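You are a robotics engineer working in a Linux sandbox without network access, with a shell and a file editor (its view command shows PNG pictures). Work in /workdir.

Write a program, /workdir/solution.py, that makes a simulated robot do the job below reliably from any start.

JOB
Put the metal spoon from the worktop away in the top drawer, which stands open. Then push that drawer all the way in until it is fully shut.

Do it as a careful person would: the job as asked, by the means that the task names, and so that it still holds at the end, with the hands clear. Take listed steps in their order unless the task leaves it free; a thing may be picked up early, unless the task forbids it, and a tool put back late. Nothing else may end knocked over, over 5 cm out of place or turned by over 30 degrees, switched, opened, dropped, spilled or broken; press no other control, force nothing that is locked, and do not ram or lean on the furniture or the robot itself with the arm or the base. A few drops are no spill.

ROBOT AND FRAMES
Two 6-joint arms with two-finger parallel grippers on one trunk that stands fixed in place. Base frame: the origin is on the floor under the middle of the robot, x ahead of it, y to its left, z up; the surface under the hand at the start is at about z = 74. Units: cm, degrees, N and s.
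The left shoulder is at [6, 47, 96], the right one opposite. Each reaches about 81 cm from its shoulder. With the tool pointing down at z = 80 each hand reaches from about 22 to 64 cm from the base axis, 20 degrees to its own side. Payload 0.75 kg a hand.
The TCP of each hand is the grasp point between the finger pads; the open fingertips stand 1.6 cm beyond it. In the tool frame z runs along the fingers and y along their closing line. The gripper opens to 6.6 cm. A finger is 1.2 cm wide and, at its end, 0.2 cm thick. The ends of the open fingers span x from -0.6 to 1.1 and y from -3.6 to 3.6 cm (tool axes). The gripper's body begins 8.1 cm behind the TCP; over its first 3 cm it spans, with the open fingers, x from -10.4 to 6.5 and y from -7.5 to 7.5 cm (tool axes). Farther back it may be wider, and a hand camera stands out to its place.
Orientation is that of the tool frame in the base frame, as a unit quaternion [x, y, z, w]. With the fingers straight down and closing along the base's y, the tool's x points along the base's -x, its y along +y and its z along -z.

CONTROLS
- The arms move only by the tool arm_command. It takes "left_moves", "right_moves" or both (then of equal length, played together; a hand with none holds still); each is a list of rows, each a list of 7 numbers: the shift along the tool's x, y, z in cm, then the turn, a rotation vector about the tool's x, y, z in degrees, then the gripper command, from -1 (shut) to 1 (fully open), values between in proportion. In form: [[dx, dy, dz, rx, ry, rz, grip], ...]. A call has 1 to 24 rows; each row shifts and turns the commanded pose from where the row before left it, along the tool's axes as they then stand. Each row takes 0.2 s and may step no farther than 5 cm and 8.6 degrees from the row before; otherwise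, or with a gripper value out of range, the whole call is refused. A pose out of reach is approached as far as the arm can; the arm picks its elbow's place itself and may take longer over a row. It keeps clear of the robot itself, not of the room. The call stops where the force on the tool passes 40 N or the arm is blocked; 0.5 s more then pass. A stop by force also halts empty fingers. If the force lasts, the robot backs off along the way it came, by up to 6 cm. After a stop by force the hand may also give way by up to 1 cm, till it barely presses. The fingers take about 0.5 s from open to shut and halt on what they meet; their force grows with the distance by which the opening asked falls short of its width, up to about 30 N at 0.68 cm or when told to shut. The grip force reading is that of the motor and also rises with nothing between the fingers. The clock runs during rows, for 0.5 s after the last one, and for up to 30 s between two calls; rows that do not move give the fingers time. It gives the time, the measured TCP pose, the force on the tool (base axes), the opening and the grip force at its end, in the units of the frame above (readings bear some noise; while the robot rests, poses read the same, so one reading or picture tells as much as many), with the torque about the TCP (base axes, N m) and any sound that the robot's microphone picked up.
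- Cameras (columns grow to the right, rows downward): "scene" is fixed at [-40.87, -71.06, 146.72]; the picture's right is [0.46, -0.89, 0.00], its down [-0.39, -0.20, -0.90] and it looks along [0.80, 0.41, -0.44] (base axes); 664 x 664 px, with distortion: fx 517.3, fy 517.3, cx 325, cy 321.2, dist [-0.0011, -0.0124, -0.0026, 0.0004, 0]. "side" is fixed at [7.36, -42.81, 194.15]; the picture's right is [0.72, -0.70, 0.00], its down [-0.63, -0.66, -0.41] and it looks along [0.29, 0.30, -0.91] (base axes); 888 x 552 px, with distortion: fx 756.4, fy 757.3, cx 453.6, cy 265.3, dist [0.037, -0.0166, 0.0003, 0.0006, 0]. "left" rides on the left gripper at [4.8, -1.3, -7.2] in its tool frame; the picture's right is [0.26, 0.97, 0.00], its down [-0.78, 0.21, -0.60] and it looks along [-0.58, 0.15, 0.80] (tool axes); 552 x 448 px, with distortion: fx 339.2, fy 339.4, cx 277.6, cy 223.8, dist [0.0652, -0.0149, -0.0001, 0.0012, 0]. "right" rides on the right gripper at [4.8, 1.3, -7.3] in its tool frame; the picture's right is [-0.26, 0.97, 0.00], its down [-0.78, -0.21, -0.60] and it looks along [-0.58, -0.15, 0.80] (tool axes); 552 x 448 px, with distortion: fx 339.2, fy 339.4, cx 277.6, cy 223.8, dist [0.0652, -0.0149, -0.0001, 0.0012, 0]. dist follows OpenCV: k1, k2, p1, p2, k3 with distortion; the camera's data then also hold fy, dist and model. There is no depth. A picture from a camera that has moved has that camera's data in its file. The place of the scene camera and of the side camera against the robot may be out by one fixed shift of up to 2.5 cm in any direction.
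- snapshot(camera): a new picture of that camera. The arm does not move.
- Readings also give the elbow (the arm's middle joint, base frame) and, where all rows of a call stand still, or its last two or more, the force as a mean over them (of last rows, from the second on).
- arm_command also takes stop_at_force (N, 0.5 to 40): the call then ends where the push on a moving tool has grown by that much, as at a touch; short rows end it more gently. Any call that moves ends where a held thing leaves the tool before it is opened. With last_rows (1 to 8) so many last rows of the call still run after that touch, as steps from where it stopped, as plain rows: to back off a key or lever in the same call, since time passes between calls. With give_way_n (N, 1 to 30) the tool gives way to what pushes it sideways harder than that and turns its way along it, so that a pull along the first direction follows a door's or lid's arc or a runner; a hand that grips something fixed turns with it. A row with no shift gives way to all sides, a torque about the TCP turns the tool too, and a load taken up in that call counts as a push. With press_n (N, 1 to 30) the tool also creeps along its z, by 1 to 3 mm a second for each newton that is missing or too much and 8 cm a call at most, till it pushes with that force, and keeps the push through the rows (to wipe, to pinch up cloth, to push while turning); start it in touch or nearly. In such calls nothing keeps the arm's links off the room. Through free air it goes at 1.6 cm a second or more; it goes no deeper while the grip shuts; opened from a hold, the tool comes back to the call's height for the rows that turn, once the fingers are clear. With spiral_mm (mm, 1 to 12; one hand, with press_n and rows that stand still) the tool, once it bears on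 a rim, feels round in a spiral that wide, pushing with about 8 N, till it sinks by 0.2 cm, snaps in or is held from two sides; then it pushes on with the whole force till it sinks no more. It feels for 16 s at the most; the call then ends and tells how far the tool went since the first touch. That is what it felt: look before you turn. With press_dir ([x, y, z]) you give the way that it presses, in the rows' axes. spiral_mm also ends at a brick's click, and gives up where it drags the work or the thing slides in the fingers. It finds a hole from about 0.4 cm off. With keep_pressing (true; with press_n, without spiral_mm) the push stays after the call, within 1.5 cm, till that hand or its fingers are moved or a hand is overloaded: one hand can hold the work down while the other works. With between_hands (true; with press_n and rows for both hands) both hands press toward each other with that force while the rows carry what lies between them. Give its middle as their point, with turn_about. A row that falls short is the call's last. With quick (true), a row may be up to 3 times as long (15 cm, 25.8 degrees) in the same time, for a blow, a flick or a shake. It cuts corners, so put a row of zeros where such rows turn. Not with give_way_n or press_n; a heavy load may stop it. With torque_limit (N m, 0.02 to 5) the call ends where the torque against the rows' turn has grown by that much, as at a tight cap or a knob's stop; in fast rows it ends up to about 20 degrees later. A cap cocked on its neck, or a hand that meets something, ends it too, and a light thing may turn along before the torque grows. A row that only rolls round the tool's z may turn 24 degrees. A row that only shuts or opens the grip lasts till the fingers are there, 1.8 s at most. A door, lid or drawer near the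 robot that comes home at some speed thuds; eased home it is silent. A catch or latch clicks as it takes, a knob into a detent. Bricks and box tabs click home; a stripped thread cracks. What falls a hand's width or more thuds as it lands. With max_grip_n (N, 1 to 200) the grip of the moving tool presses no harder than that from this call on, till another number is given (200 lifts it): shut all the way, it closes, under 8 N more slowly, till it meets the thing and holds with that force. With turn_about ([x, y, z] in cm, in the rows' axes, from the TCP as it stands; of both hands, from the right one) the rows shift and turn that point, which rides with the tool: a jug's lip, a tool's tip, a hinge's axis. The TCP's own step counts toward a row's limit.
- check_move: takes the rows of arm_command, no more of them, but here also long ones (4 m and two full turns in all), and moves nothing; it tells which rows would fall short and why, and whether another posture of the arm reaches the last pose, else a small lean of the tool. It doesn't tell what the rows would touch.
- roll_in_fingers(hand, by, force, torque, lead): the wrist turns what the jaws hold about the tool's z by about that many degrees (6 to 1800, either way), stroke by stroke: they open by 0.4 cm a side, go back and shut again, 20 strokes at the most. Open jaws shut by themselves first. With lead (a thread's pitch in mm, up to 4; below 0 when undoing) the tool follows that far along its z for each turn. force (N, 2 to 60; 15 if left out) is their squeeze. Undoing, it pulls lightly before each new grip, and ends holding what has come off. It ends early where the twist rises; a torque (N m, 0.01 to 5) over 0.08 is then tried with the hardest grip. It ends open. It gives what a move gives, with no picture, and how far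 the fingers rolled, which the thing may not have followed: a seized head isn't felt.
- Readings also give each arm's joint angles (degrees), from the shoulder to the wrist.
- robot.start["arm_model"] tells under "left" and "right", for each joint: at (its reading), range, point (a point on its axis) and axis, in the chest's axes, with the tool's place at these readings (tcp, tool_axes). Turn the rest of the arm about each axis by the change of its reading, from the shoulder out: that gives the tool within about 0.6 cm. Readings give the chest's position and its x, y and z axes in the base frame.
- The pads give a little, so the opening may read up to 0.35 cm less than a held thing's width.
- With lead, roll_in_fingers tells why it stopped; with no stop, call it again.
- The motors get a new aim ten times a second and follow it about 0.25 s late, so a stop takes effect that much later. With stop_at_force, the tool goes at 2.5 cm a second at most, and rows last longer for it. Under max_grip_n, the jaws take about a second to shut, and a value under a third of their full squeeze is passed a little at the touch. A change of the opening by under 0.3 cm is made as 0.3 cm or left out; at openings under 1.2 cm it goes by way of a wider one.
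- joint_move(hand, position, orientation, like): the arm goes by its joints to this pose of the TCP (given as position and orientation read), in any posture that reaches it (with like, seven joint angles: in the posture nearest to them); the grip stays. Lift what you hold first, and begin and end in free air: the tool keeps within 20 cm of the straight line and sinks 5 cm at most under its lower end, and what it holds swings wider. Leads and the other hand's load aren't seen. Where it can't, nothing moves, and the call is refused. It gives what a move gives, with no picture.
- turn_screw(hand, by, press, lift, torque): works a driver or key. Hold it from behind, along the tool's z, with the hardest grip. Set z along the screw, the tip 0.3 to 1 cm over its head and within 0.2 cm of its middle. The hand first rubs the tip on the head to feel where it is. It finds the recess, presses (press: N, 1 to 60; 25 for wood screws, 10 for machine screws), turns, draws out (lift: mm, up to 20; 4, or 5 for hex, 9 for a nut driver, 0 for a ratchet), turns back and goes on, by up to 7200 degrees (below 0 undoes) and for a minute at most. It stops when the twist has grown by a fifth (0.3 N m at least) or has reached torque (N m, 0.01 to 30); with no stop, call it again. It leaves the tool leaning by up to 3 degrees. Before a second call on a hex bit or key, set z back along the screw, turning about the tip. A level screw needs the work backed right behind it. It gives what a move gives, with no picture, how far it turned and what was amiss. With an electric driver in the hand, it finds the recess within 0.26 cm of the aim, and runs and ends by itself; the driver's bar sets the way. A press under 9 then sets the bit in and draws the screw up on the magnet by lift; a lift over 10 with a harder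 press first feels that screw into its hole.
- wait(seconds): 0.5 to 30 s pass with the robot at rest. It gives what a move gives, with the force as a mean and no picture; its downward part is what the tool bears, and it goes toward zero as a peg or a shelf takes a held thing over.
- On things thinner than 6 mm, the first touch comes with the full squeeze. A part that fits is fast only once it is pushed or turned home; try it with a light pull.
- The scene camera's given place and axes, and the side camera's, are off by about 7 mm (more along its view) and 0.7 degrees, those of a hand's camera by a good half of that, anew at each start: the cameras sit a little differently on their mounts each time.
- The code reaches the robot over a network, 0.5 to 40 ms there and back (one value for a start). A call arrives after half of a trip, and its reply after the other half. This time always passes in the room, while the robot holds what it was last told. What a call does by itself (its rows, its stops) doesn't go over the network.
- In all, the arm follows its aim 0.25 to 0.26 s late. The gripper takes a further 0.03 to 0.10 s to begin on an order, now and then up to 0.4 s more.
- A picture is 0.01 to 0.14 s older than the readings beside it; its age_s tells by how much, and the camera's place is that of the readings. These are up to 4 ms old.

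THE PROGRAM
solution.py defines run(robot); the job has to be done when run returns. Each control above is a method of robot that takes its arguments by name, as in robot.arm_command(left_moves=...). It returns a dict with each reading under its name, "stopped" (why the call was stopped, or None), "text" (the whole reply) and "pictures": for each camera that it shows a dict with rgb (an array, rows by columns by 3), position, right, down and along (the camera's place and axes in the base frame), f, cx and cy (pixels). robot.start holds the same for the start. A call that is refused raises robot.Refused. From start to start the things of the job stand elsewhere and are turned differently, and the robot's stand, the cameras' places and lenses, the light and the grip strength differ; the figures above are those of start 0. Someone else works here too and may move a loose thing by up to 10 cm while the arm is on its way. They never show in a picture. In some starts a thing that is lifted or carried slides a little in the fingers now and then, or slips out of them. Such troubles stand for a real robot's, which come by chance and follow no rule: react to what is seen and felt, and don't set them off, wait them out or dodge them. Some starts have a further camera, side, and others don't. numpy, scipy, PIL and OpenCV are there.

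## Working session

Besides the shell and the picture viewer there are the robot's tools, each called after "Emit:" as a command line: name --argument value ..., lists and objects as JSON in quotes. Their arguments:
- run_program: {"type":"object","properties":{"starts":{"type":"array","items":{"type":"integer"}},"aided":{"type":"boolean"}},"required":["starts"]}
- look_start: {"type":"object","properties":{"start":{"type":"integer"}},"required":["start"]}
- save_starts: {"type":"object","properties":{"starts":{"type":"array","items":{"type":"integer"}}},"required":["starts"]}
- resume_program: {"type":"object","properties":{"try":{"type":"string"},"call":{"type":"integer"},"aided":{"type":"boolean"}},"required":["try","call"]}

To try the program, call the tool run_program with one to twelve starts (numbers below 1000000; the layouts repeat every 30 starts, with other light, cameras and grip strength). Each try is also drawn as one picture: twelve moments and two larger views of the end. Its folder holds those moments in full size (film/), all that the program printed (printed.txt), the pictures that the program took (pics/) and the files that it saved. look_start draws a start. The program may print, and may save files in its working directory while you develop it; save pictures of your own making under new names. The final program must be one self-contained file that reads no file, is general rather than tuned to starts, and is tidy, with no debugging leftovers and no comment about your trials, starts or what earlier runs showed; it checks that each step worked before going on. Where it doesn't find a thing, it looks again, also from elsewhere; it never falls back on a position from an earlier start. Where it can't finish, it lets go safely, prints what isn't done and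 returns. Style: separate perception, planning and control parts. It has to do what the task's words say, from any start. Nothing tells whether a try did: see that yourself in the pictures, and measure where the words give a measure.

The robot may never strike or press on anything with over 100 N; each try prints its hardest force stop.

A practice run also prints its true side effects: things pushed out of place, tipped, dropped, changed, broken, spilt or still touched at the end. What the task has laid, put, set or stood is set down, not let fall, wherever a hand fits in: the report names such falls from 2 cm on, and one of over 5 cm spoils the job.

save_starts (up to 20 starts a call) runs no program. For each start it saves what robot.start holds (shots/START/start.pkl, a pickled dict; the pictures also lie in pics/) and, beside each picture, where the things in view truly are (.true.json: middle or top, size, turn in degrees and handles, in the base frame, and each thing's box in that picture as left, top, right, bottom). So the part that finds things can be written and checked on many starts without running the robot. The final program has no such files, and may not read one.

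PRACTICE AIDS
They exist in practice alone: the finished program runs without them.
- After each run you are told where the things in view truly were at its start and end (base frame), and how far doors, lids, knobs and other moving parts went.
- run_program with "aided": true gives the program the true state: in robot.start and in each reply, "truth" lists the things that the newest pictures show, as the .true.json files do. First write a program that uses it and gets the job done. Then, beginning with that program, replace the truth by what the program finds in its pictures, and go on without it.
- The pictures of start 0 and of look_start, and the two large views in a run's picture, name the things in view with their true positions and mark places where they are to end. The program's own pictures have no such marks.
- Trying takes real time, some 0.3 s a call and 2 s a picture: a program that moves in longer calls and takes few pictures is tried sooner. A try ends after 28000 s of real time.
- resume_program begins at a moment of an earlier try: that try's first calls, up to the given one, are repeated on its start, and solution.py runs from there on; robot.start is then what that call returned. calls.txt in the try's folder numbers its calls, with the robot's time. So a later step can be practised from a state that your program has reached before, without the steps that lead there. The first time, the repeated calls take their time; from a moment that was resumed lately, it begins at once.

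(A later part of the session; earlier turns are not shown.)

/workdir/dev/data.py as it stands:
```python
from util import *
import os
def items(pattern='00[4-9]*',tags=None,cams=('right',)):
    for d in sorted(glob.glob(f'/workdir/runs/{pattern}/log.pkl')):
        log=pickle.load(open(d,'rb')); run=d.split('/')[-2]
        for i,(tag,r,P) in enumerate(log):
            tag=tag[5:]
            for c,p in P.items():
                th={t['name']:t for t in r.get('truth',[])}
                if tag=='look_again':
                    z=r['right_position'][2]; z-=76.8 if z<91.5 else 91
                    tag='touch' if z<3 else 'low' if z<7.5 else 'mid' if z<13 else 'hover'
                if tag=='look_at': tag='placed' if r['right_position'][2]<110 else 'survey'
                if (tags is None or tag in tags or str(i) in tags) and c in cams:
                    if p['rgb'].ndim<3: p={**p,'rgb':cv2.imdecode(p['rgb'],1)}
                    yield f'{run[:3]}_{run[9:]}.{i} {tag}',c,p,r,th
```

```bash
cd /workdir; ls; ls runs | tail -30; ls runs/021_start8110 runs/021_start8110/pics; cat runs/021_start8110/printed.txt; cat runs/021_start8110/calls.txt | head -130
```

```text
__pycache__
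build.sh
dev
mont.py
pics
runs
shots
solution.py
src
start0
summ.py
v
019_start6009
019_start6013
019_start6016
019_start6019
019_start6023
019_start6026
020_start7200
020_start7203
020_start7206
020_start7209
020_start7211
020_start7213
020_start7216
020_start7219
020_start7221
020_start7223
020_start7226
020_start7229
021_start8101
021_start8102
021_start8105
021_start8108
021_start8110
021_start8112
021_start8114
021_start8115
021_start8118
021_start8124
021_start8127
021_start8128
runs/021_start8110:
calls.txt
film
film.png
pics
printed.txt
solution.py

runs/021_start8110/pics:
000_left.json
000_left.png
000_right.json
000_right.png
000_scene.json
000_scene.png
000_side.json
000_side.png
002_left.json
002_left.png
004_right.json
004_right.png
005_scene.json
005_scene.png
006_side.json
006_side.png
007_scene.json
007_scene.png
008_side.json
008_side.png
010_right.json
010_right.png
013_right.json
013_right.png
015_right.json
015_right.png
018_right.json
018_right.png
020_right.json
020_right.png
024_right.json
024_right.png
026_right.json
026_right.png
029_right.json
029_right.png
035_right.json
035_right.png
038_right.json
038_right.png
040_right.json
040_right.png
043_right.json
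043_right.png
050_right.json
050_right.png
053_right.json
053_right.png
055_right.json
055_right.png
058_right.json
058_right.png
060_right.json
060_right.png
068_right.json
068_right.png
070_right.json
070_right.png
073_right.json
073_right.png
075_right.json
075_right.png
077_right.json
077_right.png
085_right.json
085_right.png
088_right.json
088_right.png
090_right.json
090_right.png
093_right.json
093_right.png
100_right.json
100_right.png
103_right.json
103_right.png
105_right.json
105_right.png
107_right.json
107_right.png
113_right.json
113_right.png
116_right.json
116_right.png
118_right.json
118_right.png
120_right.json
120_right.png
123_right.json
123_right.png
130_right.json
130_right.png
132_right.json
132_right.png
135_right.json
135_right.png
137_right.json
137_right.png
143_right.json
143_right.png
Not done: put the spoon in the top drawer and shut the top drawer (the spoon could not be brought to the drawer).
1 2.0 s arm_command
2 2.0 s snapshot
3 3.9 s arm_command
4 3.9 s snapshot
5 4.0 s snapshot
6 4.0 s snapshot
7 5.5 s snapshot
8 6.3 s snapshot
9 9.8 s arm_command
10 9.8 s snapshot
11 11.7 s arm_command
12 11.8 s snapshot
13 14.7 s arm_command
14 14.7 s snapshot
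15 17.3 s arm_command
16 17.3 s snapshot
17 19.8 s arm_command
18 19.8 s snapshot
19 21.5 s arm_command
20 22.8 s arm_command
21 22.8 s snapshot
22 25.5 s arm_command
23 25.5 s snapshot
24 28.0 s arm_command
25 28.0 s snapshot
26 30.0 s arm_command
27 32.1 s arm_command
28 33.4 s arm_command
29 35.9 s arm_command
30 35.9 s snapshot
31 38.5 s arm_command
32 38.5 s snapshot
33 41.1 s arm_command
34 41.1 s snapshot
35 43.7 s arm_command
36 43.7 s snapshot
37 45.8 s arm_command
38 47.9 s arm_command
39 50.0 s arm_command
40 51.4 s arm_command
41 53.7 s arm_command
42 53.7 s snapshot
43 56.7 s arm_command
44 56.7 s snapshot
45 59.5 s arm_command
46 59.5 s snapshot
47 62.0 s arm_command
48 62.0 s snapshot
49 63.4 s arm_command
50 63.4 s snapshot
51 65.4 s arm_command
52 67.5 s arm_command
53 69.6 s arm_command
54 70.9 s arm_command
55 73.0 s arm_command
56 73.0 s snapshot
57 76.2 s arm_command
58 76.2 s snapshot
59 78.9 s arm_command
60 79.0 s snapshot
61 81.4 s arm_command
62 81.4 s snapshot
63 83.0 s arm_command
64 83.0 s snapshot
65 85.2 s arm_command
66 87.3 s arm_command
67 89.4 s arm_command
68 90.7 s arm_command
69 93.0 s arm_command
70 93.0 s snapshot
71 95.9 s arm_command
72 95.9 s snapshot
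73 98.9 s arm_command
74 98.9 s snapshot
75 101.5 s arm_command
76 101.5 s snapshot
77 103.7 s arm_command
78 105.8 s arm_command
79 107.9 s arm_command
80 109.2 s arm_command
81 111.5 s arm_command
82 111.5 s snapshot
83 114.3 s arm_command
84 114.3 s snapshot
85 117.2 s arm_command
86 117.2 s snapshot
87 119.8 s arm_command
88 119.9 s snapshot
89 122.0 s arm_command
90 124.1 s arm_command
91 125.4 s arm_command
92 127.5 s arm_command
93 127.6 s snapshot
94 130.7 s arm_command
95 130.7 s snapshot
96 133.8 s arm_command
97 133.8 s snapshot
98 136.4 s arm_command
99 136.4 s snapshot
100 137.9 s arm_command
101 138.0 s snapshot
102 140.1 s arm_command
103 142.2 s arm_command
104 144.3 s arm_command
105 145.6 s arm_command
106 147.9 s arm_command
107 147.9 s snapshot
108 151.1 s arm_command
109 151.1 s snapshot
110 153.8 s arm_command
111 153.8 s snapshot
112 156.6 s arm_command
113 156.6 s snapshot
114 158.7 s arm_command
115 160.8 s arm_command
116 162.2 s arm_command
117 164.5 s arm_command
118 164.5 s snapshot
```

```bash
cd /workdir; cat src/00_head* src/10_* src/20_* src/50_* src/60_* src/70_*
```

```text
"""Put the metal spoon away in the open top drawer, then push the drawer shut.

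Parts: geometry, perception (pictures to places), planning (places to poses),
control (poses to robot calls) and the job that ties them together.
Lengths are in cm, angles in degrees, forces in N.
"""
import contextlib
import copy
import itertools
from typing import NamedTuple

import cv2
import numpy as np
from scipy import ndimage
from scipy.spatial.transform import Rotation


# ------------------------------------------------------------------ geometry

UP = np.array([0.0, 0.0, 1.0])

# The sink unit in its own frame: u runs inward from the worktop's front edge,
# v to the left from the top drawer's middle, z up from the floor.
WORKTOP_Z, WORKTOP_UNDER_Z, WORKTOP_END_V, WORKTOP_DEPTH = 91.0, 88.1, 30.3, 56.0
SINK_U, SINK_V = 9.2, -40.6
FRONT_U, FRONT_BACK_U, FRONT_HALF = 3.7, 5.5, 27.5
FRONT_TOP_Z, FRONT_FOOT_Z = 87.9, 73.6
BOX_U, BOX_HALF, BOX_OUTER_HALF = 6.9, 23.0, 24.5
BOX_TOP_Z, BOX_FLOOR_Z = 85.0, 76.8
BAR_U, BAR_HALF, TOP_BAR_Z, SECOND_BAR_Z = 0.3, 9.0, 80.5, 65.9
FULL_TRAVEL = 47.5

# The spoon in its own frame: x runs from its middle toward the bowl.
SPOON_HALF = 9.45
BOWL_X, BOWL_AXES, BOWL_RIM_Z = 6.3, (3.15, 1.95), 1.35
HANDLE_X = (-9.45, -7.5, -5.0, -2.6, 0.0, 3.3)
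HANDLE_HALF = (0.55, 0.57, 0.52, 0.4, 0.3, 0.22)
HANDLE_Z = (0.35, 0.15, 0.25, 0.65, 1.1, 1.4)
HANDLE_MIDDLE_Z = 1.1

# One finger as a wedge in the tool frame, with y measured from its pad.
TIP_BEYOND = 1.6
FINGER = np.array([[x, y, z] for z, half, thick in ((TIP_BEYOND, 0.6, 0.2), (-5.0, 2.3, 3.6))
                   for x in (-half, half) for y in (0, thick)])


def level(heading):
    """Level unit vector(s) at the given heading(s)."""
    angle = np.radians(heading)
    return np.stack([np.cos(angle), np.sin(angle), np.zeros_like(angle)], -1)


def bearing(vector):
    return np.degrees(np.arctan2(vector[1], vector[0]))


def wrap(angle, period=360):
    return (angle + period / 2) % period - period / 2


def level_axes(heading):
    """Rows: ahead, left and up at the given heading."""
    return np.array([level(heading), level(heading + 90), UP])


def normalised(vectors):
    return vectors / np.linalg.norm(vectors, axis=-1, keepdims=True)


def at_height(point, z):
    return np.array([point[0], point[1], z])


class Unit(NamedTuple):
    """Where the sink unit stands, and how far its top drawer is out."""
    origin: np.ndarray
    heading: float
    opening: float

    def to_base(self, u, v, z):
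        return self.origin + np.array([u, v, z]) @ level_axes(self.heading)

    def to_local(self, points):
        return np.moveaxis((points - self.origin) @ level_axes(self.heading).T, -1, 0)

    def on_worktop(self, points):
        u, v, _ = self.to_local(points)
        clear_of_sink = (v > SINK_V - 5) | (u < SINK_U + 4)
        return (u > -4) & (u < WORKTOP_DEPTH) & (v < WORKTOP_END_V) & clear_of_sink

    def in_drawer(self, points):
        u, v, _ = self.to_local(points)
        return (u > BOX_U - self.opening - 3) & (u < 8) & (np.abs(v) < BOX_HALF + 2)


class Spoon(NamedTuple):
    """A sighting: the middle on the surface below, the way to the bowl."""
    middle: np.ndarray
    heading: float
    score: float

    def point(self, x):
        return self.middle + x * level(self.heading)

    def distance(self, other):
        """How far the farther end lies from the same end of the other."""
        ends = (-SPOON_HALF, SPOON_HALF)
        return max(np.linalg.norm(self.point(x) - other.point(x)) for x in ends)


# --------------------------------------------------------- perception: views

HANDS = ("left", "right")


class View:
    """One picture with its camera, and how far that camera's pose may be out."""

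    def __init__(self, name, picture, readings):
        self.name, self.on_hand = name, name in HANDS
        self.turn_error, self.shift_error = (3.0, 0.6) if self.on_hand else (0.6, 1.6)
        self.rgb = np.ascontiguousarray(picture["rgb"], np.uint8)
        self.position = np.array(picture["position"], float)
        self.axes = np.array([picture[k] for k in ("right", "down", "along")], float)
        self.focal = np.array([picture["f"], picture.get("fy", picture["f"])], float)
        self.centre = np.array([picture["cx"], picture["cy"]], float)
        self.dist = np.array(picture.get("dist", np.zeros(5)), float)
        self.gray = cv2.cvtColor(self.rgb, cv2.COLOR_RGB2GRAY).astype(np.float32)
        self.clear = self._not_robot()
        self.unhidden = self.clear | self._far_from_fingers(readings)

    def _not_robot(self):
        """The robot is both dark and broad."""
        smooth = cv2.GaussianBlur(self.gray, (0, 0), 1.0)
        dark = (smooth < 0.45 * np.percentile(smooth, 85)).astype(np.uint8)
        broad = cv2.morphologyEx(dark, cv2.MORPH_OPEN, disc(11 if self.on_hand else 4))
        tips = dark & cv2.dilate(broad, disc(16 if self.on_hand else 6))
        return cv2.dilate(tips, disc(4 if self.on_hand else 2)) == 0

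    def _far_from_fingers(self, readings):
        """Where a hand's camera cannot be seeing its own fingers, however dark it is."""
        near = np.full(self.gray.shape, not self.on_hand, np.uint8)
        if self.on_hand:
            tool = Rotation.from_quat(readings[self.name + "_orientation"])
            finger = FINGER + [0, readings[self.name + "_gripper_width"] / 2, 0]
            for corners in (finger, finger * [1, -1, 1]):
                pixels = self.project(tool.apply(corners) + readings[self.name + "_position"])
                hull = cv2.convexHull(np.rint(pixels).astype(np.int32))
                cv2.fillConvexPoly(near, hull, 1)
                cv2.polylines(near, [hull], True, 1, 56)
        return near == 0

    def placed(self, position, axes):
        """The same picture, with the camera's pose set right."""
        view = copy.copy(self)
        view.position, view.axes = position, axes
        return view

    def project(self, points):
        local = (points - self.position) @ self.axes.T
        flat = local[..., :2] / np.maximum(local[..., 2:], 1e-3)
        x, y = flat[..., 0], flat[..., 1]
        k1, k2, p1, p2, k3 = self.dist
        r2 = np.minimum(x * x + y * y, 1.5)
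        gain = 1 + r2 * (k1 + r2 * (k2 + r2 * k3))
        bent = np.stack([x * gain + 2 * p1 * x * y + p2 * (r2 + 2 * x * x),
                         y * gain + 2 * p2 * x * y + p1 * (r2 + 2 * y * y)], -1)
        return np.where(local[..., 2:] > 1, bent * self.focal + self.centre, -1e3)

    def rays(self, pixels):
        flat = ((pixels - self.centre) / self.focal).reshape(-1, 1, 2)
        flat = cv2.undistortPoints(flat, np.eye(3), self.dist).reshape(pixels.shape)
        return normalised(np.concatenate([flat, np.ones_like(flat[..., :1])], -1) @ self.axes)

    def straight_edges(self):
        """The rays to both ends of each straight edge that is not the robot's."""
        gray = cv2.GaussianBlur(self.gray, (0, 0), 0.6)
        gray = np.clip(gray * 160 / max(np.percentile(gray, 75), 1), 0, 255).astype(np.uint8)
        found = cv2.createLineSegmentDetector(cv2.LSD_REFINE_STD, 0.8, 0.6, 1.0).detect(gray)[0]
        if found is None:
            return np.zeros((0, 2, 3))
        ends = found.reshape(-1, 2, 2).astype(float)
        column, row = ends.mean(1).T
        clear = ndimage.map_coordinates(self.clear, [row, column], order=0, mode="nearest")
        keep = clear & (np.linalg.norm(ends[:, 1] - ends[:, 0], axis=1) > 12)
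        return self.rays(ends)[keep]


def disc(radius):
    return cv2.getStructuringElement(cv2.MORPH_ELLIPSE, (2 * radius + 1,) * 2)


# ------------------------------------------------------------------ planning

WRIST_TO_TCP, WRIST_REACH, ROLL_LIMIT = 20.0, 58.0, 170.0
GRIPPER_BODY = np.array([[x, y, -8.1] for x in (-10.4, 6.5) for y in (-7.5, 7.5)])
CLEAR_Z = WORKTOP_Z + 9.5
GRIP_X = 1.0
LAY_V, PUSH_V, PUSH_Z = -8.0, -15.0, 82.5
HOME_U = FRONT_U - TIP_BEYOND
NO_LEAN = np.zeros(3)


class Pose(NamedTuple):
    """The fingers point down but for the lean; the camera looks toward the heading."""
    position: np.ndarray
    heading: float
    lean: np.ndarray

    def axes(self):
        ahead = level(self.heading)
        upright = np.column_stack([-ahead, np.cross(UP, ahead), -UP])
        return Rotation.from_rotvec(np.cross(self.lean, UP), degrees=True).as_matrix() @ upright

    def behind(self, distance):
        """The point so far back along the line of the fingers."""
        return self.position - distance * self.axes()[:, 2]

    def aim(self, z):
        """Where the line of the fingers meets this height."""
        return self.behind((self.position[2] - z) / self.axes()[2, 2])


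def grip_error(pose, spoon):
    """How far the fingers are off the grip: along the handle, across it, and turned."""
    miss = pose.aim(spoon.middle[2] + HANDLE_MIDDLE_Z) - spoon.point(GRIP_X)
    along, across, _ = level_axes(spoon.heading) @ miss
    return np.abs([along, across, wrap(pose.heading - spoon.heading)])


class Planner:
    """Poses for the arm that hangs from this shoulder."""

    def __init__(self, shoulder):
        self.shoulder = shoulder

    def distance(self, point):
        return np.hypot(*(point - self.shoulder)[:2])

    def outward(self, point):
        return bearing(point - self.shoulder)

    def reaching(self, point, heading, lean=NO_LEAN, standoff=0.0):
        """Fingers aimed at the point: leant outward as the reach needs, within the wrist's roll."""
        for extra in range(45):
            pose = Pose(point, heading, lean + extra * level(self.outward(point)))
            wrist = pose.behind(standoff + WRIST_TO_TCP)
            if np.linalg.norm(wrist - self.shoulder) < WRIST_REACH:
                break
        arm = self.outward(wrist)
        roll = np.clip(wrap(heading - arm), -ROLL_LIMIT, ROLL_LIMIT)
        return Pose(pose.behind(standoff), arm + roll, pose.lean)

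    @staticmethod
    def same_roll(goal, pose):
        """The goal, but not if it takes the wrist the long way round."""
        if abs(goal.heading - pose.heading) < 90:
            return goal
        return goal._replace(heading=pose.heading)

    def above(self, pose, lean=NO_LEAN):
        return self.reaching(at_height(pose.position, CLEAR_Z), pose.heading, lean)

    def drawn_in(self, direction, radius, rise):
        return self.reaching(self.shoulder + radius * level(direction) + rise * UP, direction)

    def looking_at(self, spot, swing=0.0):
        """A pose from which the hand's camera sees all round the spot."""
        heading = self.outward(spot) + swing
        place = spot - 12 * level(heading)
        radius = np.clip(self.distance(place), 26, 37 if spot[2] == WORKTOP_Z else 44)
        place = self.shoulder + radius * level(self.outward(place))
        return self.reaching(at_height(place, spot[2] + 27), heading)

    def search_spots(self, unit):
        """Places on the worktop that the arm can reach, nearest first, then the drawer."""
        spots = [unit.to_base(u, v, WORKTOP_Z) for u in (10, 28) for v in range(-46, 20, 16)]
        spots = [spot for spot in spots if 28 < self.distance(spot) < 66]
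        return sorted(spots, key=self.distance) + [self.laying_spot(unit)]

    def over_handle(self, spoon, standoff=0.0, setback=0.0, slant=0.0):
        """Fingers across the handle and aimed at it, so the camera sees the bowl between them."""
        point = spoon.point(GRIP_X - setback) + HANDLE_MIDDLE_Z * UP
        return self.reaching(point, spoon.heading, slant * level(spoon.heading + 90), standoff)

    def fits_in_drawer(self, unit, spoon):
        """Whether the gripper can go down to a spoon that lies in the drawer, and lift it."""
        pose = self.over_handle(spoon)
        body = pose.position + GRIPPER_BODY @ pose.axes().T
        u, v, _ = unit.to_local(np.vstack([body, spoon.point(-SPOON_HALF)]))
        return ((u > BOX_U - unit.opening + 1) & (u < -2) & (np.abs(v) < BOX_HALF + 2)).all()

    @staticmethod
    def laying_spot(unit):
        return unit.to_base((FRONT_BACK_U - unit.opening) / 2, LAY_V, BOX_FLOOR_Z)

    def over_drawer(self, unit, z):
        return self.reaching(at_height(self.laying_spot(unit), z), unit.heading + 90)

    def before_edge(self, unit):
        """Where the spoon, turned already, leaves the worktop with the drawer below it."""
        return self.reaching(unit.to_base(7, LAY_V - 2, CLEAR_Z), unit.heading + 90)

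    def pushing(self, unit, u):
        """Fingertips toward the drawer's front, ever flatter so as to pass under the worktop."""
        lean = np.interp(u, [-24, -6], [25, 65]) * level(unit.heading)
        return self.reaching(unit.to_base(u, PUSH_V, PUSH_Z), unit.heading + 90, lean)

    def closing(self, unit):
        """Poses from before the open drawer's front to a little short of home."""
        return [self.pushing(unit, HOME_U - 5 - out) for out in np.linspace(unit.opening, 0, 8)]

    def resting(self, unit):
        """Clear of the unit, in front of it."""
        return self.reaching(unit.to_base(-25, PUSH_V, CLEAR_Z + 4), unit.heading + 20)


# ------------------------------------------------------------------- control

FULL_WIDTH = 6.6
ROWS_PER_CALL = 24


class Arm:
    """Drives one arm from its measured pose; keeps its readings and what happened."""

    def __init__(self, robot, side):
        self.robot, self.side, self.readings = robot, side, robot.start
        chest = np.array(robot.start["chest position"])
        self.shoulder = chest + robot.start["arm_model"][side]["point"][1]
        self.opening = FULL_WIDTH
        self.heard, self.was_stopped = "", False

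    def forget_events(self):
        self.heard, self.was_stopped = "", False

    @property
    def position(self):
        return np.array(self.readings[self.side + "_position"], float)

    @property
    def axes(self):
        return Rotation.from_quat(self.readings[self.side + "_orientation"]).as_matrix()

    @property
    def width(self):
        return self.readings[self.side + "_gripper_width"]

    @property
    def lowest_tip(self):
        _, across, along = self.axes[2]
        return self.position[2] + TIP_BEYOND * along - abs(across) * self.width / 2

    @property
    def pose(self):
        """The heading is counted on from the arm's own, as the wrist rolls."""
        across, _, along = self.axes.T
        lean = level(bearing(along)) * np.degrees(np.arccos(min(1.0, -along[2])))
        ahead = Rotation.from_rotvec(np.cross(UP, lean), degrees=True).apply(-across)
        arm = bearing(self.position - WRIST_TO_TCP * along - self.shoulder)
        return Pose(self.position, arm + wrap(bearing(ahead) - arm), lean)

    def look(self, camera=None):
        name = camera or self.side
        return View(name, self.robot.snapshot(camera=name)["pictures"][name], self.readings)

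    def _play(self, steps, **options):
        """True if all steps ran, False if the robot stopped them."""
        grip = 2 * self.opening / FULL_WIDTH - 1
        rows = [[*map(float, step), grip] for step in steps]
        for first in range(0, len(rows), ROWS_PER_CALL):
            moves = {self.side + "_moves": rows[first:first + ROWS_PER_CALL]}
            self.readings = self.robot.arm_command(**moves, **options)
            self.heard += self.readings["text"].partition("heard:")[2].partition("\n")[0]
            if self.readings["stopped"]:
                self.was_stopped = True
                return False
        return True

    def move(self, *goals, step=3.0):
        """Go through the poses, by at most `step` a row."""
        path = [self.pose]
        for goal in goals:
            start = path[-1]
            turn = abs(goal.heading - start.heading) + np.linalg.norm(goal.lean - start.lean)
            count = 1 + int(max(np.linalg.norm(goal.position - start.position) / step, turn / 7))
            path += [Pose(*(a + (b - a) * (k + 1) / count for a, b in zip(start, goal)))
                     for k in range(count)]
        return self._play([
            [*(b.position - a.position) @ a.axes(),
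             *Rotation.from_matrix(a.axes().T @ b.axes()).as_rotvec(degrees=True)]
            for a, b in zip(path, path[1:])])

    def set_opening(self, opening):
        """A stop halts the fingers too, so they are then told again."""
        self.opening = opening
        for _ in range(3):
            if self._play(np.zeros((3, 6))):
                break

    def stroke(self, shift, direction, force):
        """Shift the hand while it presses along the direction."""
        steps = [[*shift @ self.axes / 8, 0, 0, 0]] * 8
        self._play(steps, press_n=force, press_dir=(direction @ self.axes).tolist())

    def press(self, direction, force, limit, least_gain=0.12):
        """Creep along the direction. True once the hand is held up, False after `limit`."""
        start = self.position
        for _ in range(20):
            before = self.position
            self.stroke(np.zeros(3), direction, force)
            if (self.position - before) @ direction < least_gain:
                return True
            if (self.position - start) @ direction > limit:
                break
        return False

    def ease(self):
        """Take the push off the fingertips."""
        self._play([[0, 0, -0.4, 0, 0, 0]])


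# ----------------------------------------------------------------------- job

APPROACH = ((17.0, 8.0), (9.0, 4.0), (4.4, 0.0))  # standoff from the handle, setback
SLANTS = (0, 0, 15, -15) * 2  # of the looks on the way down, attempt by attempt
GRASP_OPENING, RELEASE_OPENING, EMPTY_WIDTH = 4.3, 3.0, 0.06
FLATTENING_STROKES = (-2, -2, -2, 5, 3)
LIKENESS_FIXED, LIKENESS_FAR, LIKENESS_NEAR = 0.47, 0.45, 0.36
PUSH_FORCES = (6, 12, 20)


class Unfinished(Exception):
    """A step cannot be done."""


class Job:
    def __init__(self, robot):
        self.start = robot.start
        self.arm, self.idle_arm = Arm(robot, "right"), Arm(robot, "left")
        self.plan = Planner(self.arm.shoulder)
        self.unit, self.fixed_views = None, []
        self.has_spoon = False
        self.to_do = ["put the spoon in the top drawer", "shut the top drawer"]

    def do(self):
        self.locate_unit()
        for step in (self.put_spoon_away, self.shut_drawer):
            step()
            self.to_do.pop(0)

    def give_up(self):
        """Set down what the hand holds, and take the hand clear."""
        if self.has_spoon:
            self.set_down(self.spot_below()[2])
        self.rise()

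    # Getting about

    def rise(self):
        """Go straight up till the hand is clear of the worktop and all that is low on it."""
        if self.arm.position[2] < CLEAR_Z - 2:
            self.arm.move(self.plan.above(self.arm.pose), step=1.5)

    def travel(self, goal, opening=FULL_WIDTH):
        """Take the empty hand to the goal, over the top of things."""
        way = [self.plan.above(goal, goal.lean), goal] if goal.position[2] < CLEAR_Z else [goal]
        for _ in range(3):
            self.rise()
            self.arm.opening = opening
            if self.arm.move(*way):
                return
        raise Unfinished("the arm is blocked")

    def carry(self, *goals, step):
        """Take the spoon through the poses. False if it is lost on the way."""
        for _ in range(3):
            arrived = self.arm.move(*goals, step=step)
            if not self.check_grip():
                return False
            if arrived:
                return True
        raise Unfinished("the arm is blocked")

    # Finding things

    def locate_unit(self):
        """Draw the idle arm in, then look from ever more places till one fit stands out."""
        pictures = self.start["pictures"]
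        fixed = [name for name in pictures if name not in HANDS]
        views = [View(name, pictures[name], self.start) for name in pictures if name in HANDS]
        self.idle_arm.move(Planner(self.idle_arm.shoulder).drawn_in(-45, 25, 16))
        views.append(self.idle_arm.look())
        for direction in (45, 15, 70, 30, 0):
            self.travel(self.plan.drawn_in(direction, 34, 23))
            views.append(self.arm.look())
            fit = find_unit(views + [self.arm.look(name) for name in fixed])
            if fit.support > 500 and fit.rival < 0.92 * fit.support:
                self.unit = fit.unit
                self.fixed_views = [view for view in fit.views if not view.on_hand]
                return
        raise Unfinished("the open drawer was not found")

    def sightings(self, last_spot=None):
        """The outcome of one look after another: at the last place first, then all round."""
        middle = self.unit.to_base(18, -22, WORKTOP_Z)
        for swing in (0, -35, 35):
            if last_spot is not None:
                yield self.look_at(last_spot, swing)
            for known in self.fixed_views:
                view = self.arm.look(known.name).placed(known.position, known.axes)
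                yield find_spoon(view, self.unit, middle, 34, LIKENESS_FIXED)
            for spot in self.plan.search_spots(self.unit):
                yield self.look_at(spot, swing)

    def look_at(self, spot, swing=0):
        self.travel(self.plan.looking_at(spot, swing))
        return find_spoon(self.arm.look(), self.unit, spot, 28, LIKENESS_FAR)

    def look_again(self, spoon):
        """A fresh sighting from where the hand is now."""
        near = self.arm.position[2] - spoon.middle[2] < 8
        reach, least = (14, LIKENESS_NEAR) if near else (22, LIKENESS_FAR)
        return find_spoon(self.arm.look(), self.unit, spoon.middle, reach, least, spoon)

    def spot_below(self):
        place = self.arm.position
        over_drawer = self.unit.to_local(place)[0] < 0 and self.unit.in_drawer(place)
        return at_height(place, BOX_FLOOR_Z if over_drawer else WORKTOP_Z)

    # The spoon

    def check_grip(self):
        """A handle that has rolled flat shows no width, so a loss takes a stop or a thud too."""
        arm = self.arm
        if arm.width < EMPTY_WIDTH and (arm.was_stopped or "thud" in arm.heard):
            self.has_spoon = False
        return self.has_spoon

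    def put_spoon_away(self):
        """Done once the spoon is seen in the drawer. One that fell in is laid again."""
        looks, laid = self.sightings(), False
        for attempt, slant in enumerate(SLANTS, 1):
            spoon = next(filter(None, looks), None)
            if spoon is None:
                raise Unfinished("the spoon was not found")
            in_drawer = spoon.middle[2] == BOX_FLOOR_Z
            can_retake = attempt < len(SLANTS) and self.plan.fits_in_drawer(self.unit, spoon)
            if in_drawer and (laid or not can_retake):
                if not laid:
                    print("Not done: set the spoon down (it fell in and could not be taken again).")
                return
            if self.pick_up(spoon, slant):
                laid = self.lay_in_drawer(in_drawer)
                looks = self.sightings(self.spot_below())
            else:
                looks = itertools.chain([self.look_at(spoon.middle)], looks)
        raise Unfinished("the spoon could not be brought to the drawer")

    def approach(self, spoon, slant):
        """Come down in stages, looking at each; begin again if the spoon has moved."""
        arm, last = self.arm, len(APPROACH) - 1
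        stage, corrections = 0, 0
        for _ in range(12):
            goal = self.plan.over_handle(spoon, *APPROACH[stage], slant if stage < last else 0)
            if stage == 0:
                self.travel(goal)
            elif not arm.move(self.plan.same_roll(goal, arm.pose), step=1.5):
                return None
            expected, spoon = spoon, self.look_again(spoon)
            if spoon is None:
                return None
            if spoon.distance(expected) > (4 if stage else 7):
                stage = 0
            elif stage < last:
                stage += 1
            elif corrections == 3 or (grip_error(arm.pose, spoon) < [0.6, 0.6, 20]).all():
                return spoon
            else:
                corrections += 1
        return None

    def pick_up(self, spoon, slant):
        """Stand the fingertips on the surface on both sides of the handle, shut them and lift."""
        arm = self.arm
        spoon = self.approach(spoon, slant)
        if spoon is None:
            return False
        arm.set_opening(GRASP_OPENING)
        arm.press(arm.axes[:, 2], 5, 7)
        if arm.lowest_tip > spoon.middle[2] + 0.7:
            return False
        spoon = self.look_again(spoon) or spoon  # a finger may now hide the bowl
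        if (grip_error(arm.pose, spoon) > [2.8, 1.4, 28]).any():
            return False
        arm.ease()
        arm.set_opening(0)
        if not EMPTY_WIDTH <= arm.width <= 2 * max(HANDLE_HALF):
            arm.set_opening(GRASP_OPENING)
            return False
        self.has_spoon = True
        arm.forget_events()
        return self.carry(self.plan.above(arm.pose), step=1.5)

    def lay_in_drawer(self, from_drawer):
        """True if the spoon stayed in the fingers until it lay on the drawer's floor."""
        plan, unit = self.plan, self.unit
        way = [] if from_drawer else [plan.before_edge(unit)]
        return (self.carry(*way, plan.over_drawer(unit, CLEAR_Z - 1), step=2.0)
                and self.carry(plan.over_drawer(unit, BOX_FLOOR_Z + SPOON_HALF + 1), step=1.5)
                and self.set_down(BOX_FLOOR_Z))

    def set_down(self, surface_z):
        """Lower the spoon till it bears, draw it out flat if it hangs aslant, and let go.

        False if it left the fingers, or had to be let go, before it lay flat.
        """
        arm, flat_z = self.arm, surface_z + TIP_BEYOND + 1.0
        for length in FLATTENING_STROKES:
            arm.press(-UP, 5, 25, least_gain=0.9)
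            if arm.position[2] < flat_z or not self.check_grip():
                break
            arm.stroke(length * level(arm.pose.heading), -UP, 8)
        arm.press(-UP, 6, 10)
        laid = self.check_grip() and arm.position[2] < flat_z
        arm.ease()
        arm.set_opening(RELEASE_OPENING)
        self.has_spoon = False
        return laid

    # The drawer

    def shut_drawer(self):
        """Push the front with shut fingers, then draw back from under the worktop."""
        arm, plan, unit = self.arm, self.plan, self.unit
        way = plan.closing(unit)
        self.travel(way[0], 0)
        arm.forget_events()
        arm.move(*way[1:], step=1.0)
        shut = any(self.ease_home(force) for force in PUSH_FORCES)
        arm.move(plan.pushing(unit, unit.to_local(arm.position)[0] - 11), step=2.0)
        arm.move(plan.resting(unit))
        if not shut:
            raise Unfinished("the drawer did not go home")

    def ease_home(self, force):
        """Shut: the front stops at its place, and has latched or withstands the hardest push."""
        held_up = self.arm.press(level(self.unit.heading), force, 14)
        short = HOME_U - self.unit.to_local(self.arm.position)[0]
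        return held_up and short < 3 and ("click" in self.arm.heard or force == PUSH_FORCES[-1])


def run(robot):
    job = Job(robot)
    try:
        job.do()
    except (Unfinished, robot.Refused) as trouble:
        print(f"Not done: {' and '.join(job.to_do)} ({trouble}).")
        with contextlib.suppress(robot.Refused):
            job.give_up()
    else:
        print("The spoon lies in the top drawer, and the drawer is shut.")
```

View /workdir/runs/021_start8110/film.png

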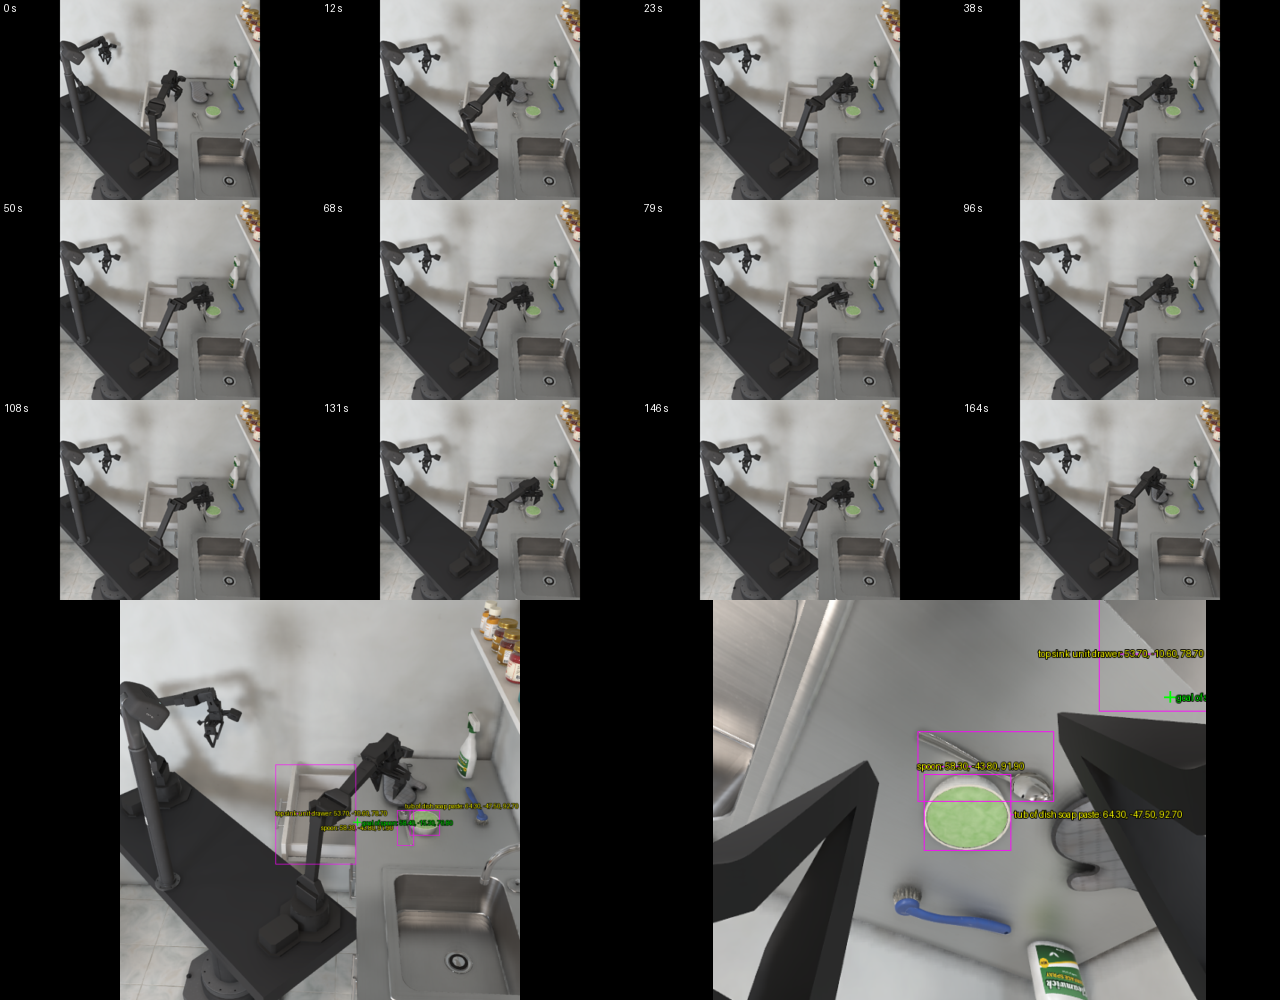

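```bash
cd /workdir; cat src/40_*; cat dev/showrun.py; cat build.sh; ls dev; cat dev/x_far.py
```

```text
# ----------------------------------------------------- perception: the spoon

DIRECTIONS = 12


def spoon_outline():
    """Rows of [x, y, z, facing]: three arcs of the bowl, two sides of the handle."""
    turn = np.radians(np.linspace(-150, 150, 27))
    bowl = np.column_stack([
        BOWL_X + BOWL_AXES[0] * np.cos(turn), BOWL_AXES[1] * np.sin(turn),
        np.full_like(turn, BOWL_RIM_Z),
        np.degrees(np.arctan2(BOWL_AXES[0] * np.sin(turn), BOWL_AXES[1] * np.cos(turn)))])
    x = np.linspace(HANDLE_X[0] + 0.6, HANDLE_X[-1] - 0.4, 18)
    half, z = np.interp(x, HANDLE_X, HANDLE_HALF), np.interp(x, HANDLE_X, HANDLE_Z)
    sides = [np.column_stack([x, side * half, z, np.full_like(x, 90 * side)]) for side in (1, -1)]
    return np.vstack([bowl, *sides]), np.repeat(np.eye(5), [9, 9, 9, len(x), len(x)], axis=0)


OUTLINE, OUTLINE_PARTS = spoon_outline()
BESIDE = OUTLINE + 1.3 * np.pad(level(OUTLINE[:, 3]), ((0, 0), (0, 1)))
BEYOND = np.array([[end * (SPOON_HALF + gap), y, 0.5, 90] for end in (-1, 1)
                   for gap in (1.5, 2.5, 3.5) for y in (-0.6, 0, 0.6)])


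def edge_strength(rgb, seen):
    """How sharp an edge runs through each pixel, 0 to 1, and the way it faces."""
    tone = np.log(rgb + 30)
    hue = cv2.GaussianBlur(tone - tone.mean(2, keepdims=True), (0, 0), 2.0)
    cast = np.median(hue[seen > 0], axis=0) if seen.any() else 0
    coloured = cv2.dilate((np.linalg.norm(hue - cast, axis=2) > 0.14).astype(np.uint8), disc(2))
    shade = cv2.GaussianBlur(tone.mean(2), (0, 0), 0.7)
    dx, dy = (cv2.Sobel(shade, cv2.CV_32F, *order) / 8 for order in ((1, 0), (0, 1)))
    energy = dx ** 2 + dy ** 2
    return energy / (energy + 0.017 ** 2) * seen * (1 - coloured), np.arctan2(dy, dx)


class EdgeMap:
    """A view laid flat just above a level surface: its colourless edges, by direction.

    Spoon poses on it are rows of [x, y, heading, lift, pitch, roll]. Lift and pitch
    take up errors in the camera's pose; the lift runs along the line of sight.
    """

    def __init__(self, view, centre, reach):
        self.eye, self.surface_z = view.position, centre[2]
        self.corner = centre + [-reach, -reach, HANDLE_MIDDLE_Z]
        self.scale = np.clip(0.7 * view.focal[0] / (self.eye[2] - centre[2]), 8, 24)
        steps = np.arange(0, 2 * reach, 1 / self.scale)
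        self.grid = self.corner + np.stack(np.broadcast_arrays(steps, steps[:, None], 0.0), -1)
        pixels = view.project(self.grid).astype(np.float32)
        rgb = cv2.remap(cv2.GaussianBlur(view.rgb.astype(np.float32), (0, 0), 0.6),
                        pixels, None, cv2.INTER_LINEAR, None, cv2.BORDER_REPLICATE)
        seen = cv2.remap(view.unhidden.astype(np.uint8), pixels, None, cv2.INTER_NEAREST)
        self.seen = cv2.erode(seen, disc(2), borderValue=0).astype(np.float32)
        self.strength, facing = edge_strength(rgb, self.seen)
        layers = [self.strength * np.cos(facing - k * np.pi / DIRECTIONS) ** 8
                  for k in range(DIRECTIONS)]
        self.tight, self.loose = (np.array([self.blurred(self.widened(layer, play), play * 0.6)
                                            for layer in layers]) for play in (0.12, 0.35))

    def blurred(self, layer, width):
        return cv2.GaussianBlur(layer, (0, 0), width * self.scale)

    def widened(self, layer, width):
        return cv2.dilate(layer, disc(round(width * self.scale)))

    def flattened(self, poses, points):
        """Where on the map the camera sees these points of a spoon at each pose."""
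        x, y, heading, lift, pitch, roll = poses.T[..., None]
        cos, sin = np.cos(np.radians(heading)), np.sin(np.radians(heading))
        along, across, up = points.T[:3]
        across, up = across - np.radians(roll) * up, up + np.radians(roll) * across
        drop = self.eye[2] - self.corner[2]
        nearer = 1 - lift / drop
        rays = np.stack([(x - self.eye[0]) * nearer + cos * along - sin * across,
                         (y - self.eye[1]) * nearer + sin * along + cos * across], -1)
        depth = self.eye[2] - (self.surface_z + up + lift + np.radians(pitch) * along)
        return self.eye[:2] + rays * (drop / np.maximum(depth, 1))[..., None]

    def sample(self, layers, poses, points):
        cells = np.rint((self.flattened(poses, points) - self.corner[:2]) * self.scale)
        column, row = np.clip(cells, 0, len(self.seen) - 1).astype(int).transpose(2, 0, 1)
        layer = np.rint((poses[:, 2:3] + points[:, 3]) * DIRECTIONS / 180).astype(int) % DIRECTIONS
        return layers[layer, row, column], self.seen[row, column]

    def likeness(self, layers, poses):
        """Up to 1: edges all round the outline, and none beside or beyond it."""
        on, seen = self.sample(layers, poses, OUTLINE)
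        beside, beyond = (edges + 0.45 * (1 - known) for edges, known in
                          (self.sample(self.tight, poses, points) for points in (BESIDE, BEYOND)))
        parts = ((on - 0.7 * beside) * seen) @ OUTLINE_PARTS
        parts /= np.maximum(seen @ OUTLINE_PARTS, 0.6 * OUTLINE_PARTS.sum(0))
        score = 0.7 * parts.mean(1) + 0.3 * parts.min(1) - 0.3 * beyond.mean(1)
        usual = [0.15 + 0.035 * (self.eye[2] - self.surface_z), 4, 15]
        return score - 0.01 * ((poses[:, 3:] / usual) ** 2).sum(1)


def bowl_seeds(edge_map, allowed):
    """Poses, in every heading, that put the bowl where the map is busy."""
    stride = round(0.75 * edge_map.scale)
    busy = edge_map.blurred(edge_map.strength, 1.2)[::stride, ::stride]
    busy = busy - cv2.GaussianBlur(busy, (0, 0), 4)
    places = edge_map.grid[::stride, ::stride]
    keep = allowed(places) & (busy > 0.03)
    places = places[keep][np.argsort(-busy[keep])[:400]]
    headings = np.arange(0, 360, 4.0)
    middles = (places[:, None] - BOWL_X * level(headings)).reshape(-1, 3)
    poses = np.zeros((len(middles), 6))
    poses[:, :2], poses[:, 2] = middles[:, :2], np.tile(headings, len(places))
    return poses[allowed(middles)]


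def polish(edge_map, pose):
    """Climb to the best pose nearby, by trials that narrow round the best ones."""
    random = np.random.default_rng(0)
    spread = np.diag([0.5, 0.5, 3.0, 0.6, 3.5, 10.0]) ** 2
    for _ in range(10):
        trials = np.vstack([pose, random.multivariate_normal(pose, spread, 300)])
        scores = edge_map.likeness(edge_map.tight, trials)
        order = np.argsort(-scores)
        pose, spread = trials[order[0]], 0.35 * spread + 0.65 * np.cov(trials[order[:25]].T)
    return Spoon(np.array([*pose[:2], edge_map.surface_z]), pose[2], scores[order[0]])


def find_spoon(view, unit, spot, reach, least, expected=None):
    """The best likeness of the spoon on the surface round `spot`, if at least `least`.

    Between likenesses that are nearly as good, the one at the expected place wins.
    """
    allowed = unit.on_worktop if spot[2] == WORKTOP_Z else unit.in_drawer
    edge_map = EdgeMap(view, spot, reach)
    seeds = bowl_seeds(edge_map, allowed)
    scores = edge_map.likeness(edge_map.loose, seeds)
    found = []
    while len(seeds) and len(found) < 6:
        seed = seeds[np.argmax(scores)]
        found.append(polish(edge_map, seed))
        gaps = seeds - seed
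        others = (np.hypot(gaps[:, 0], gaps[:, 1]) > 1.0) | (np.abs(wrap(gaps[:, 2])) > 20)
        seeds, scores = seeds[others], scores[others]
    if expected:
        found.append(polish(edge_map, np.array([*expected.middle[:2], expected.heading, 0, 0, 0])))

    def merit(spoon):
        return spoon.score - (0.03 * min(spoon.distance(expected), 4) if expected else 0)

    return max((spoon for spoon in found if spoon.score >= least), key=merit, default=None)


from data import *
sel=sys.argv[2].split(',') if len(sys.argv)>2 and sys.argv[2]!='all' else None
ims=[];lab=[]
for name,c,p,r,th in items(sys.argv[1],sel,('right','left','scene','side')):
    ims.append(p['rgb'][...,::-1].copy()); lab.append(name[4:]+' '+c)
cols=int(sys.argv[3]) if len(sys.argv)>3 else 6
mont(ims,'/workdir/v/a.png',cols,min(552,1900//cols),lab)
#!/bin/sh
cd /workdir; cat src/*.py > solution.py; [ "$1" = final ] || cat dev/wrap.py $2 >> solution.py; python -m py_compile solution.py && wc -l solution.py
base.py
closing.py
data.py
dims.pkl
dims.py
e1.py
e2.py
grips.py
mod.py
shorts.py
showrun.py
src_008
src_013
t1.py
t10.py
t11.py
t12.py
t13.py
t14.py
t15.py
t2.py
t20.py
t3.py
t4.py
t5.py
t6.py
t7.py
t8.py
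t9.py
ts.py
tu.py
util.py
wrap.py
x_far.py
x_slip.py

# ---- dev experiment: the robot itself first lays the spoon at awkward places
def _target(job,rng):
    U=job.unit
    for _ in range(20000):
        kind=rng.choice(_KINDS)
        for _ in range(3000):
            if kind=='near': u,v,h=rng.uniform(3.5,6),rng.uniform(-51,-42),U.heading+rng.choice([90,-90])+rng.uniform(-15,15)
            else: u,v,h=rng.uniform(3,26),rng.uniform(-38,-7),rng.uniform(-180,180)
            sp=Spoon(U.to_base(u,v,WORKTOP_Z),h,1); d=job.plan.distance(sp.middle)
            pts=np.array([sp.point(x) for x in np.linspace(-9.5,9.5,11)]); uu,vv,_=U.to_local(pts)
            if uu.min()<0.5 or ((uu>7)&(vv<-38)).any() or d>64 or ((uu>10)&(vv>-8)).any(): continue
            tub=_T.get('tub of dish soap paste'); g=np.hypot(*(pts-tub['centre'])[:,:2].T) if tub else np.full(11,99.)
            if g.min()<8.7: continue
            if kind=='far' and d<min(57,job.plan.distance(U.to_base(17,-13,91))): continue
            if kind=='tub' and g[4:8].min()>9.7: continue
            _pr('TARGET',kind,sp.middle,round(h),'d',round(d,1),'tub',g.min().round(1)); return sp
_KINDS=['far']*4+['near','tub']
_put=Job.put_spoon_away
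def _put2(job):
    rng=np.random.default_rng(int(job.start['pictures']['scene']['rgb'].sum())); lay=Job.lay_in_drawer; pick=Job.pick_up
    class Placed(Exception): pass
    n=[0]
    def count(s,*a): n[0]+=1; return pick(s,*a)
    def place(s,_):
        print(f'picked after {n[0]} attempt(s), w={s.arm.width}, tilt={_T["spoon"]["tilt"]}',end='; '); n[0]=0
        if s.left==0: return lay(s,False)
        sp=_target(s,rng); goal=s.plan.over_handle(sp); print(f'next d={s.plan.distance(sp.middle):.0f} roll={wrap(sp.heading-s.plan.outward(sp.middle)):.0f}')
        s.carry(s.plan.above(goal),step=2.0) and s.set_down(WORKTOP_Z)
        s.travel(s.plan.drawn_in(45,34,23)); _pr('PLACED'); raise Placed
    Job.lay_in_drawer=place; Job.pick_up=count
    try:
        for job.left in (3,2,1,0):
            with contextlib.suppress(Placed): _put(job)
    finally: Job.lay_in_drawer=lay; Job.pick_up=pick
Job.put_spoon_away=_put2
```

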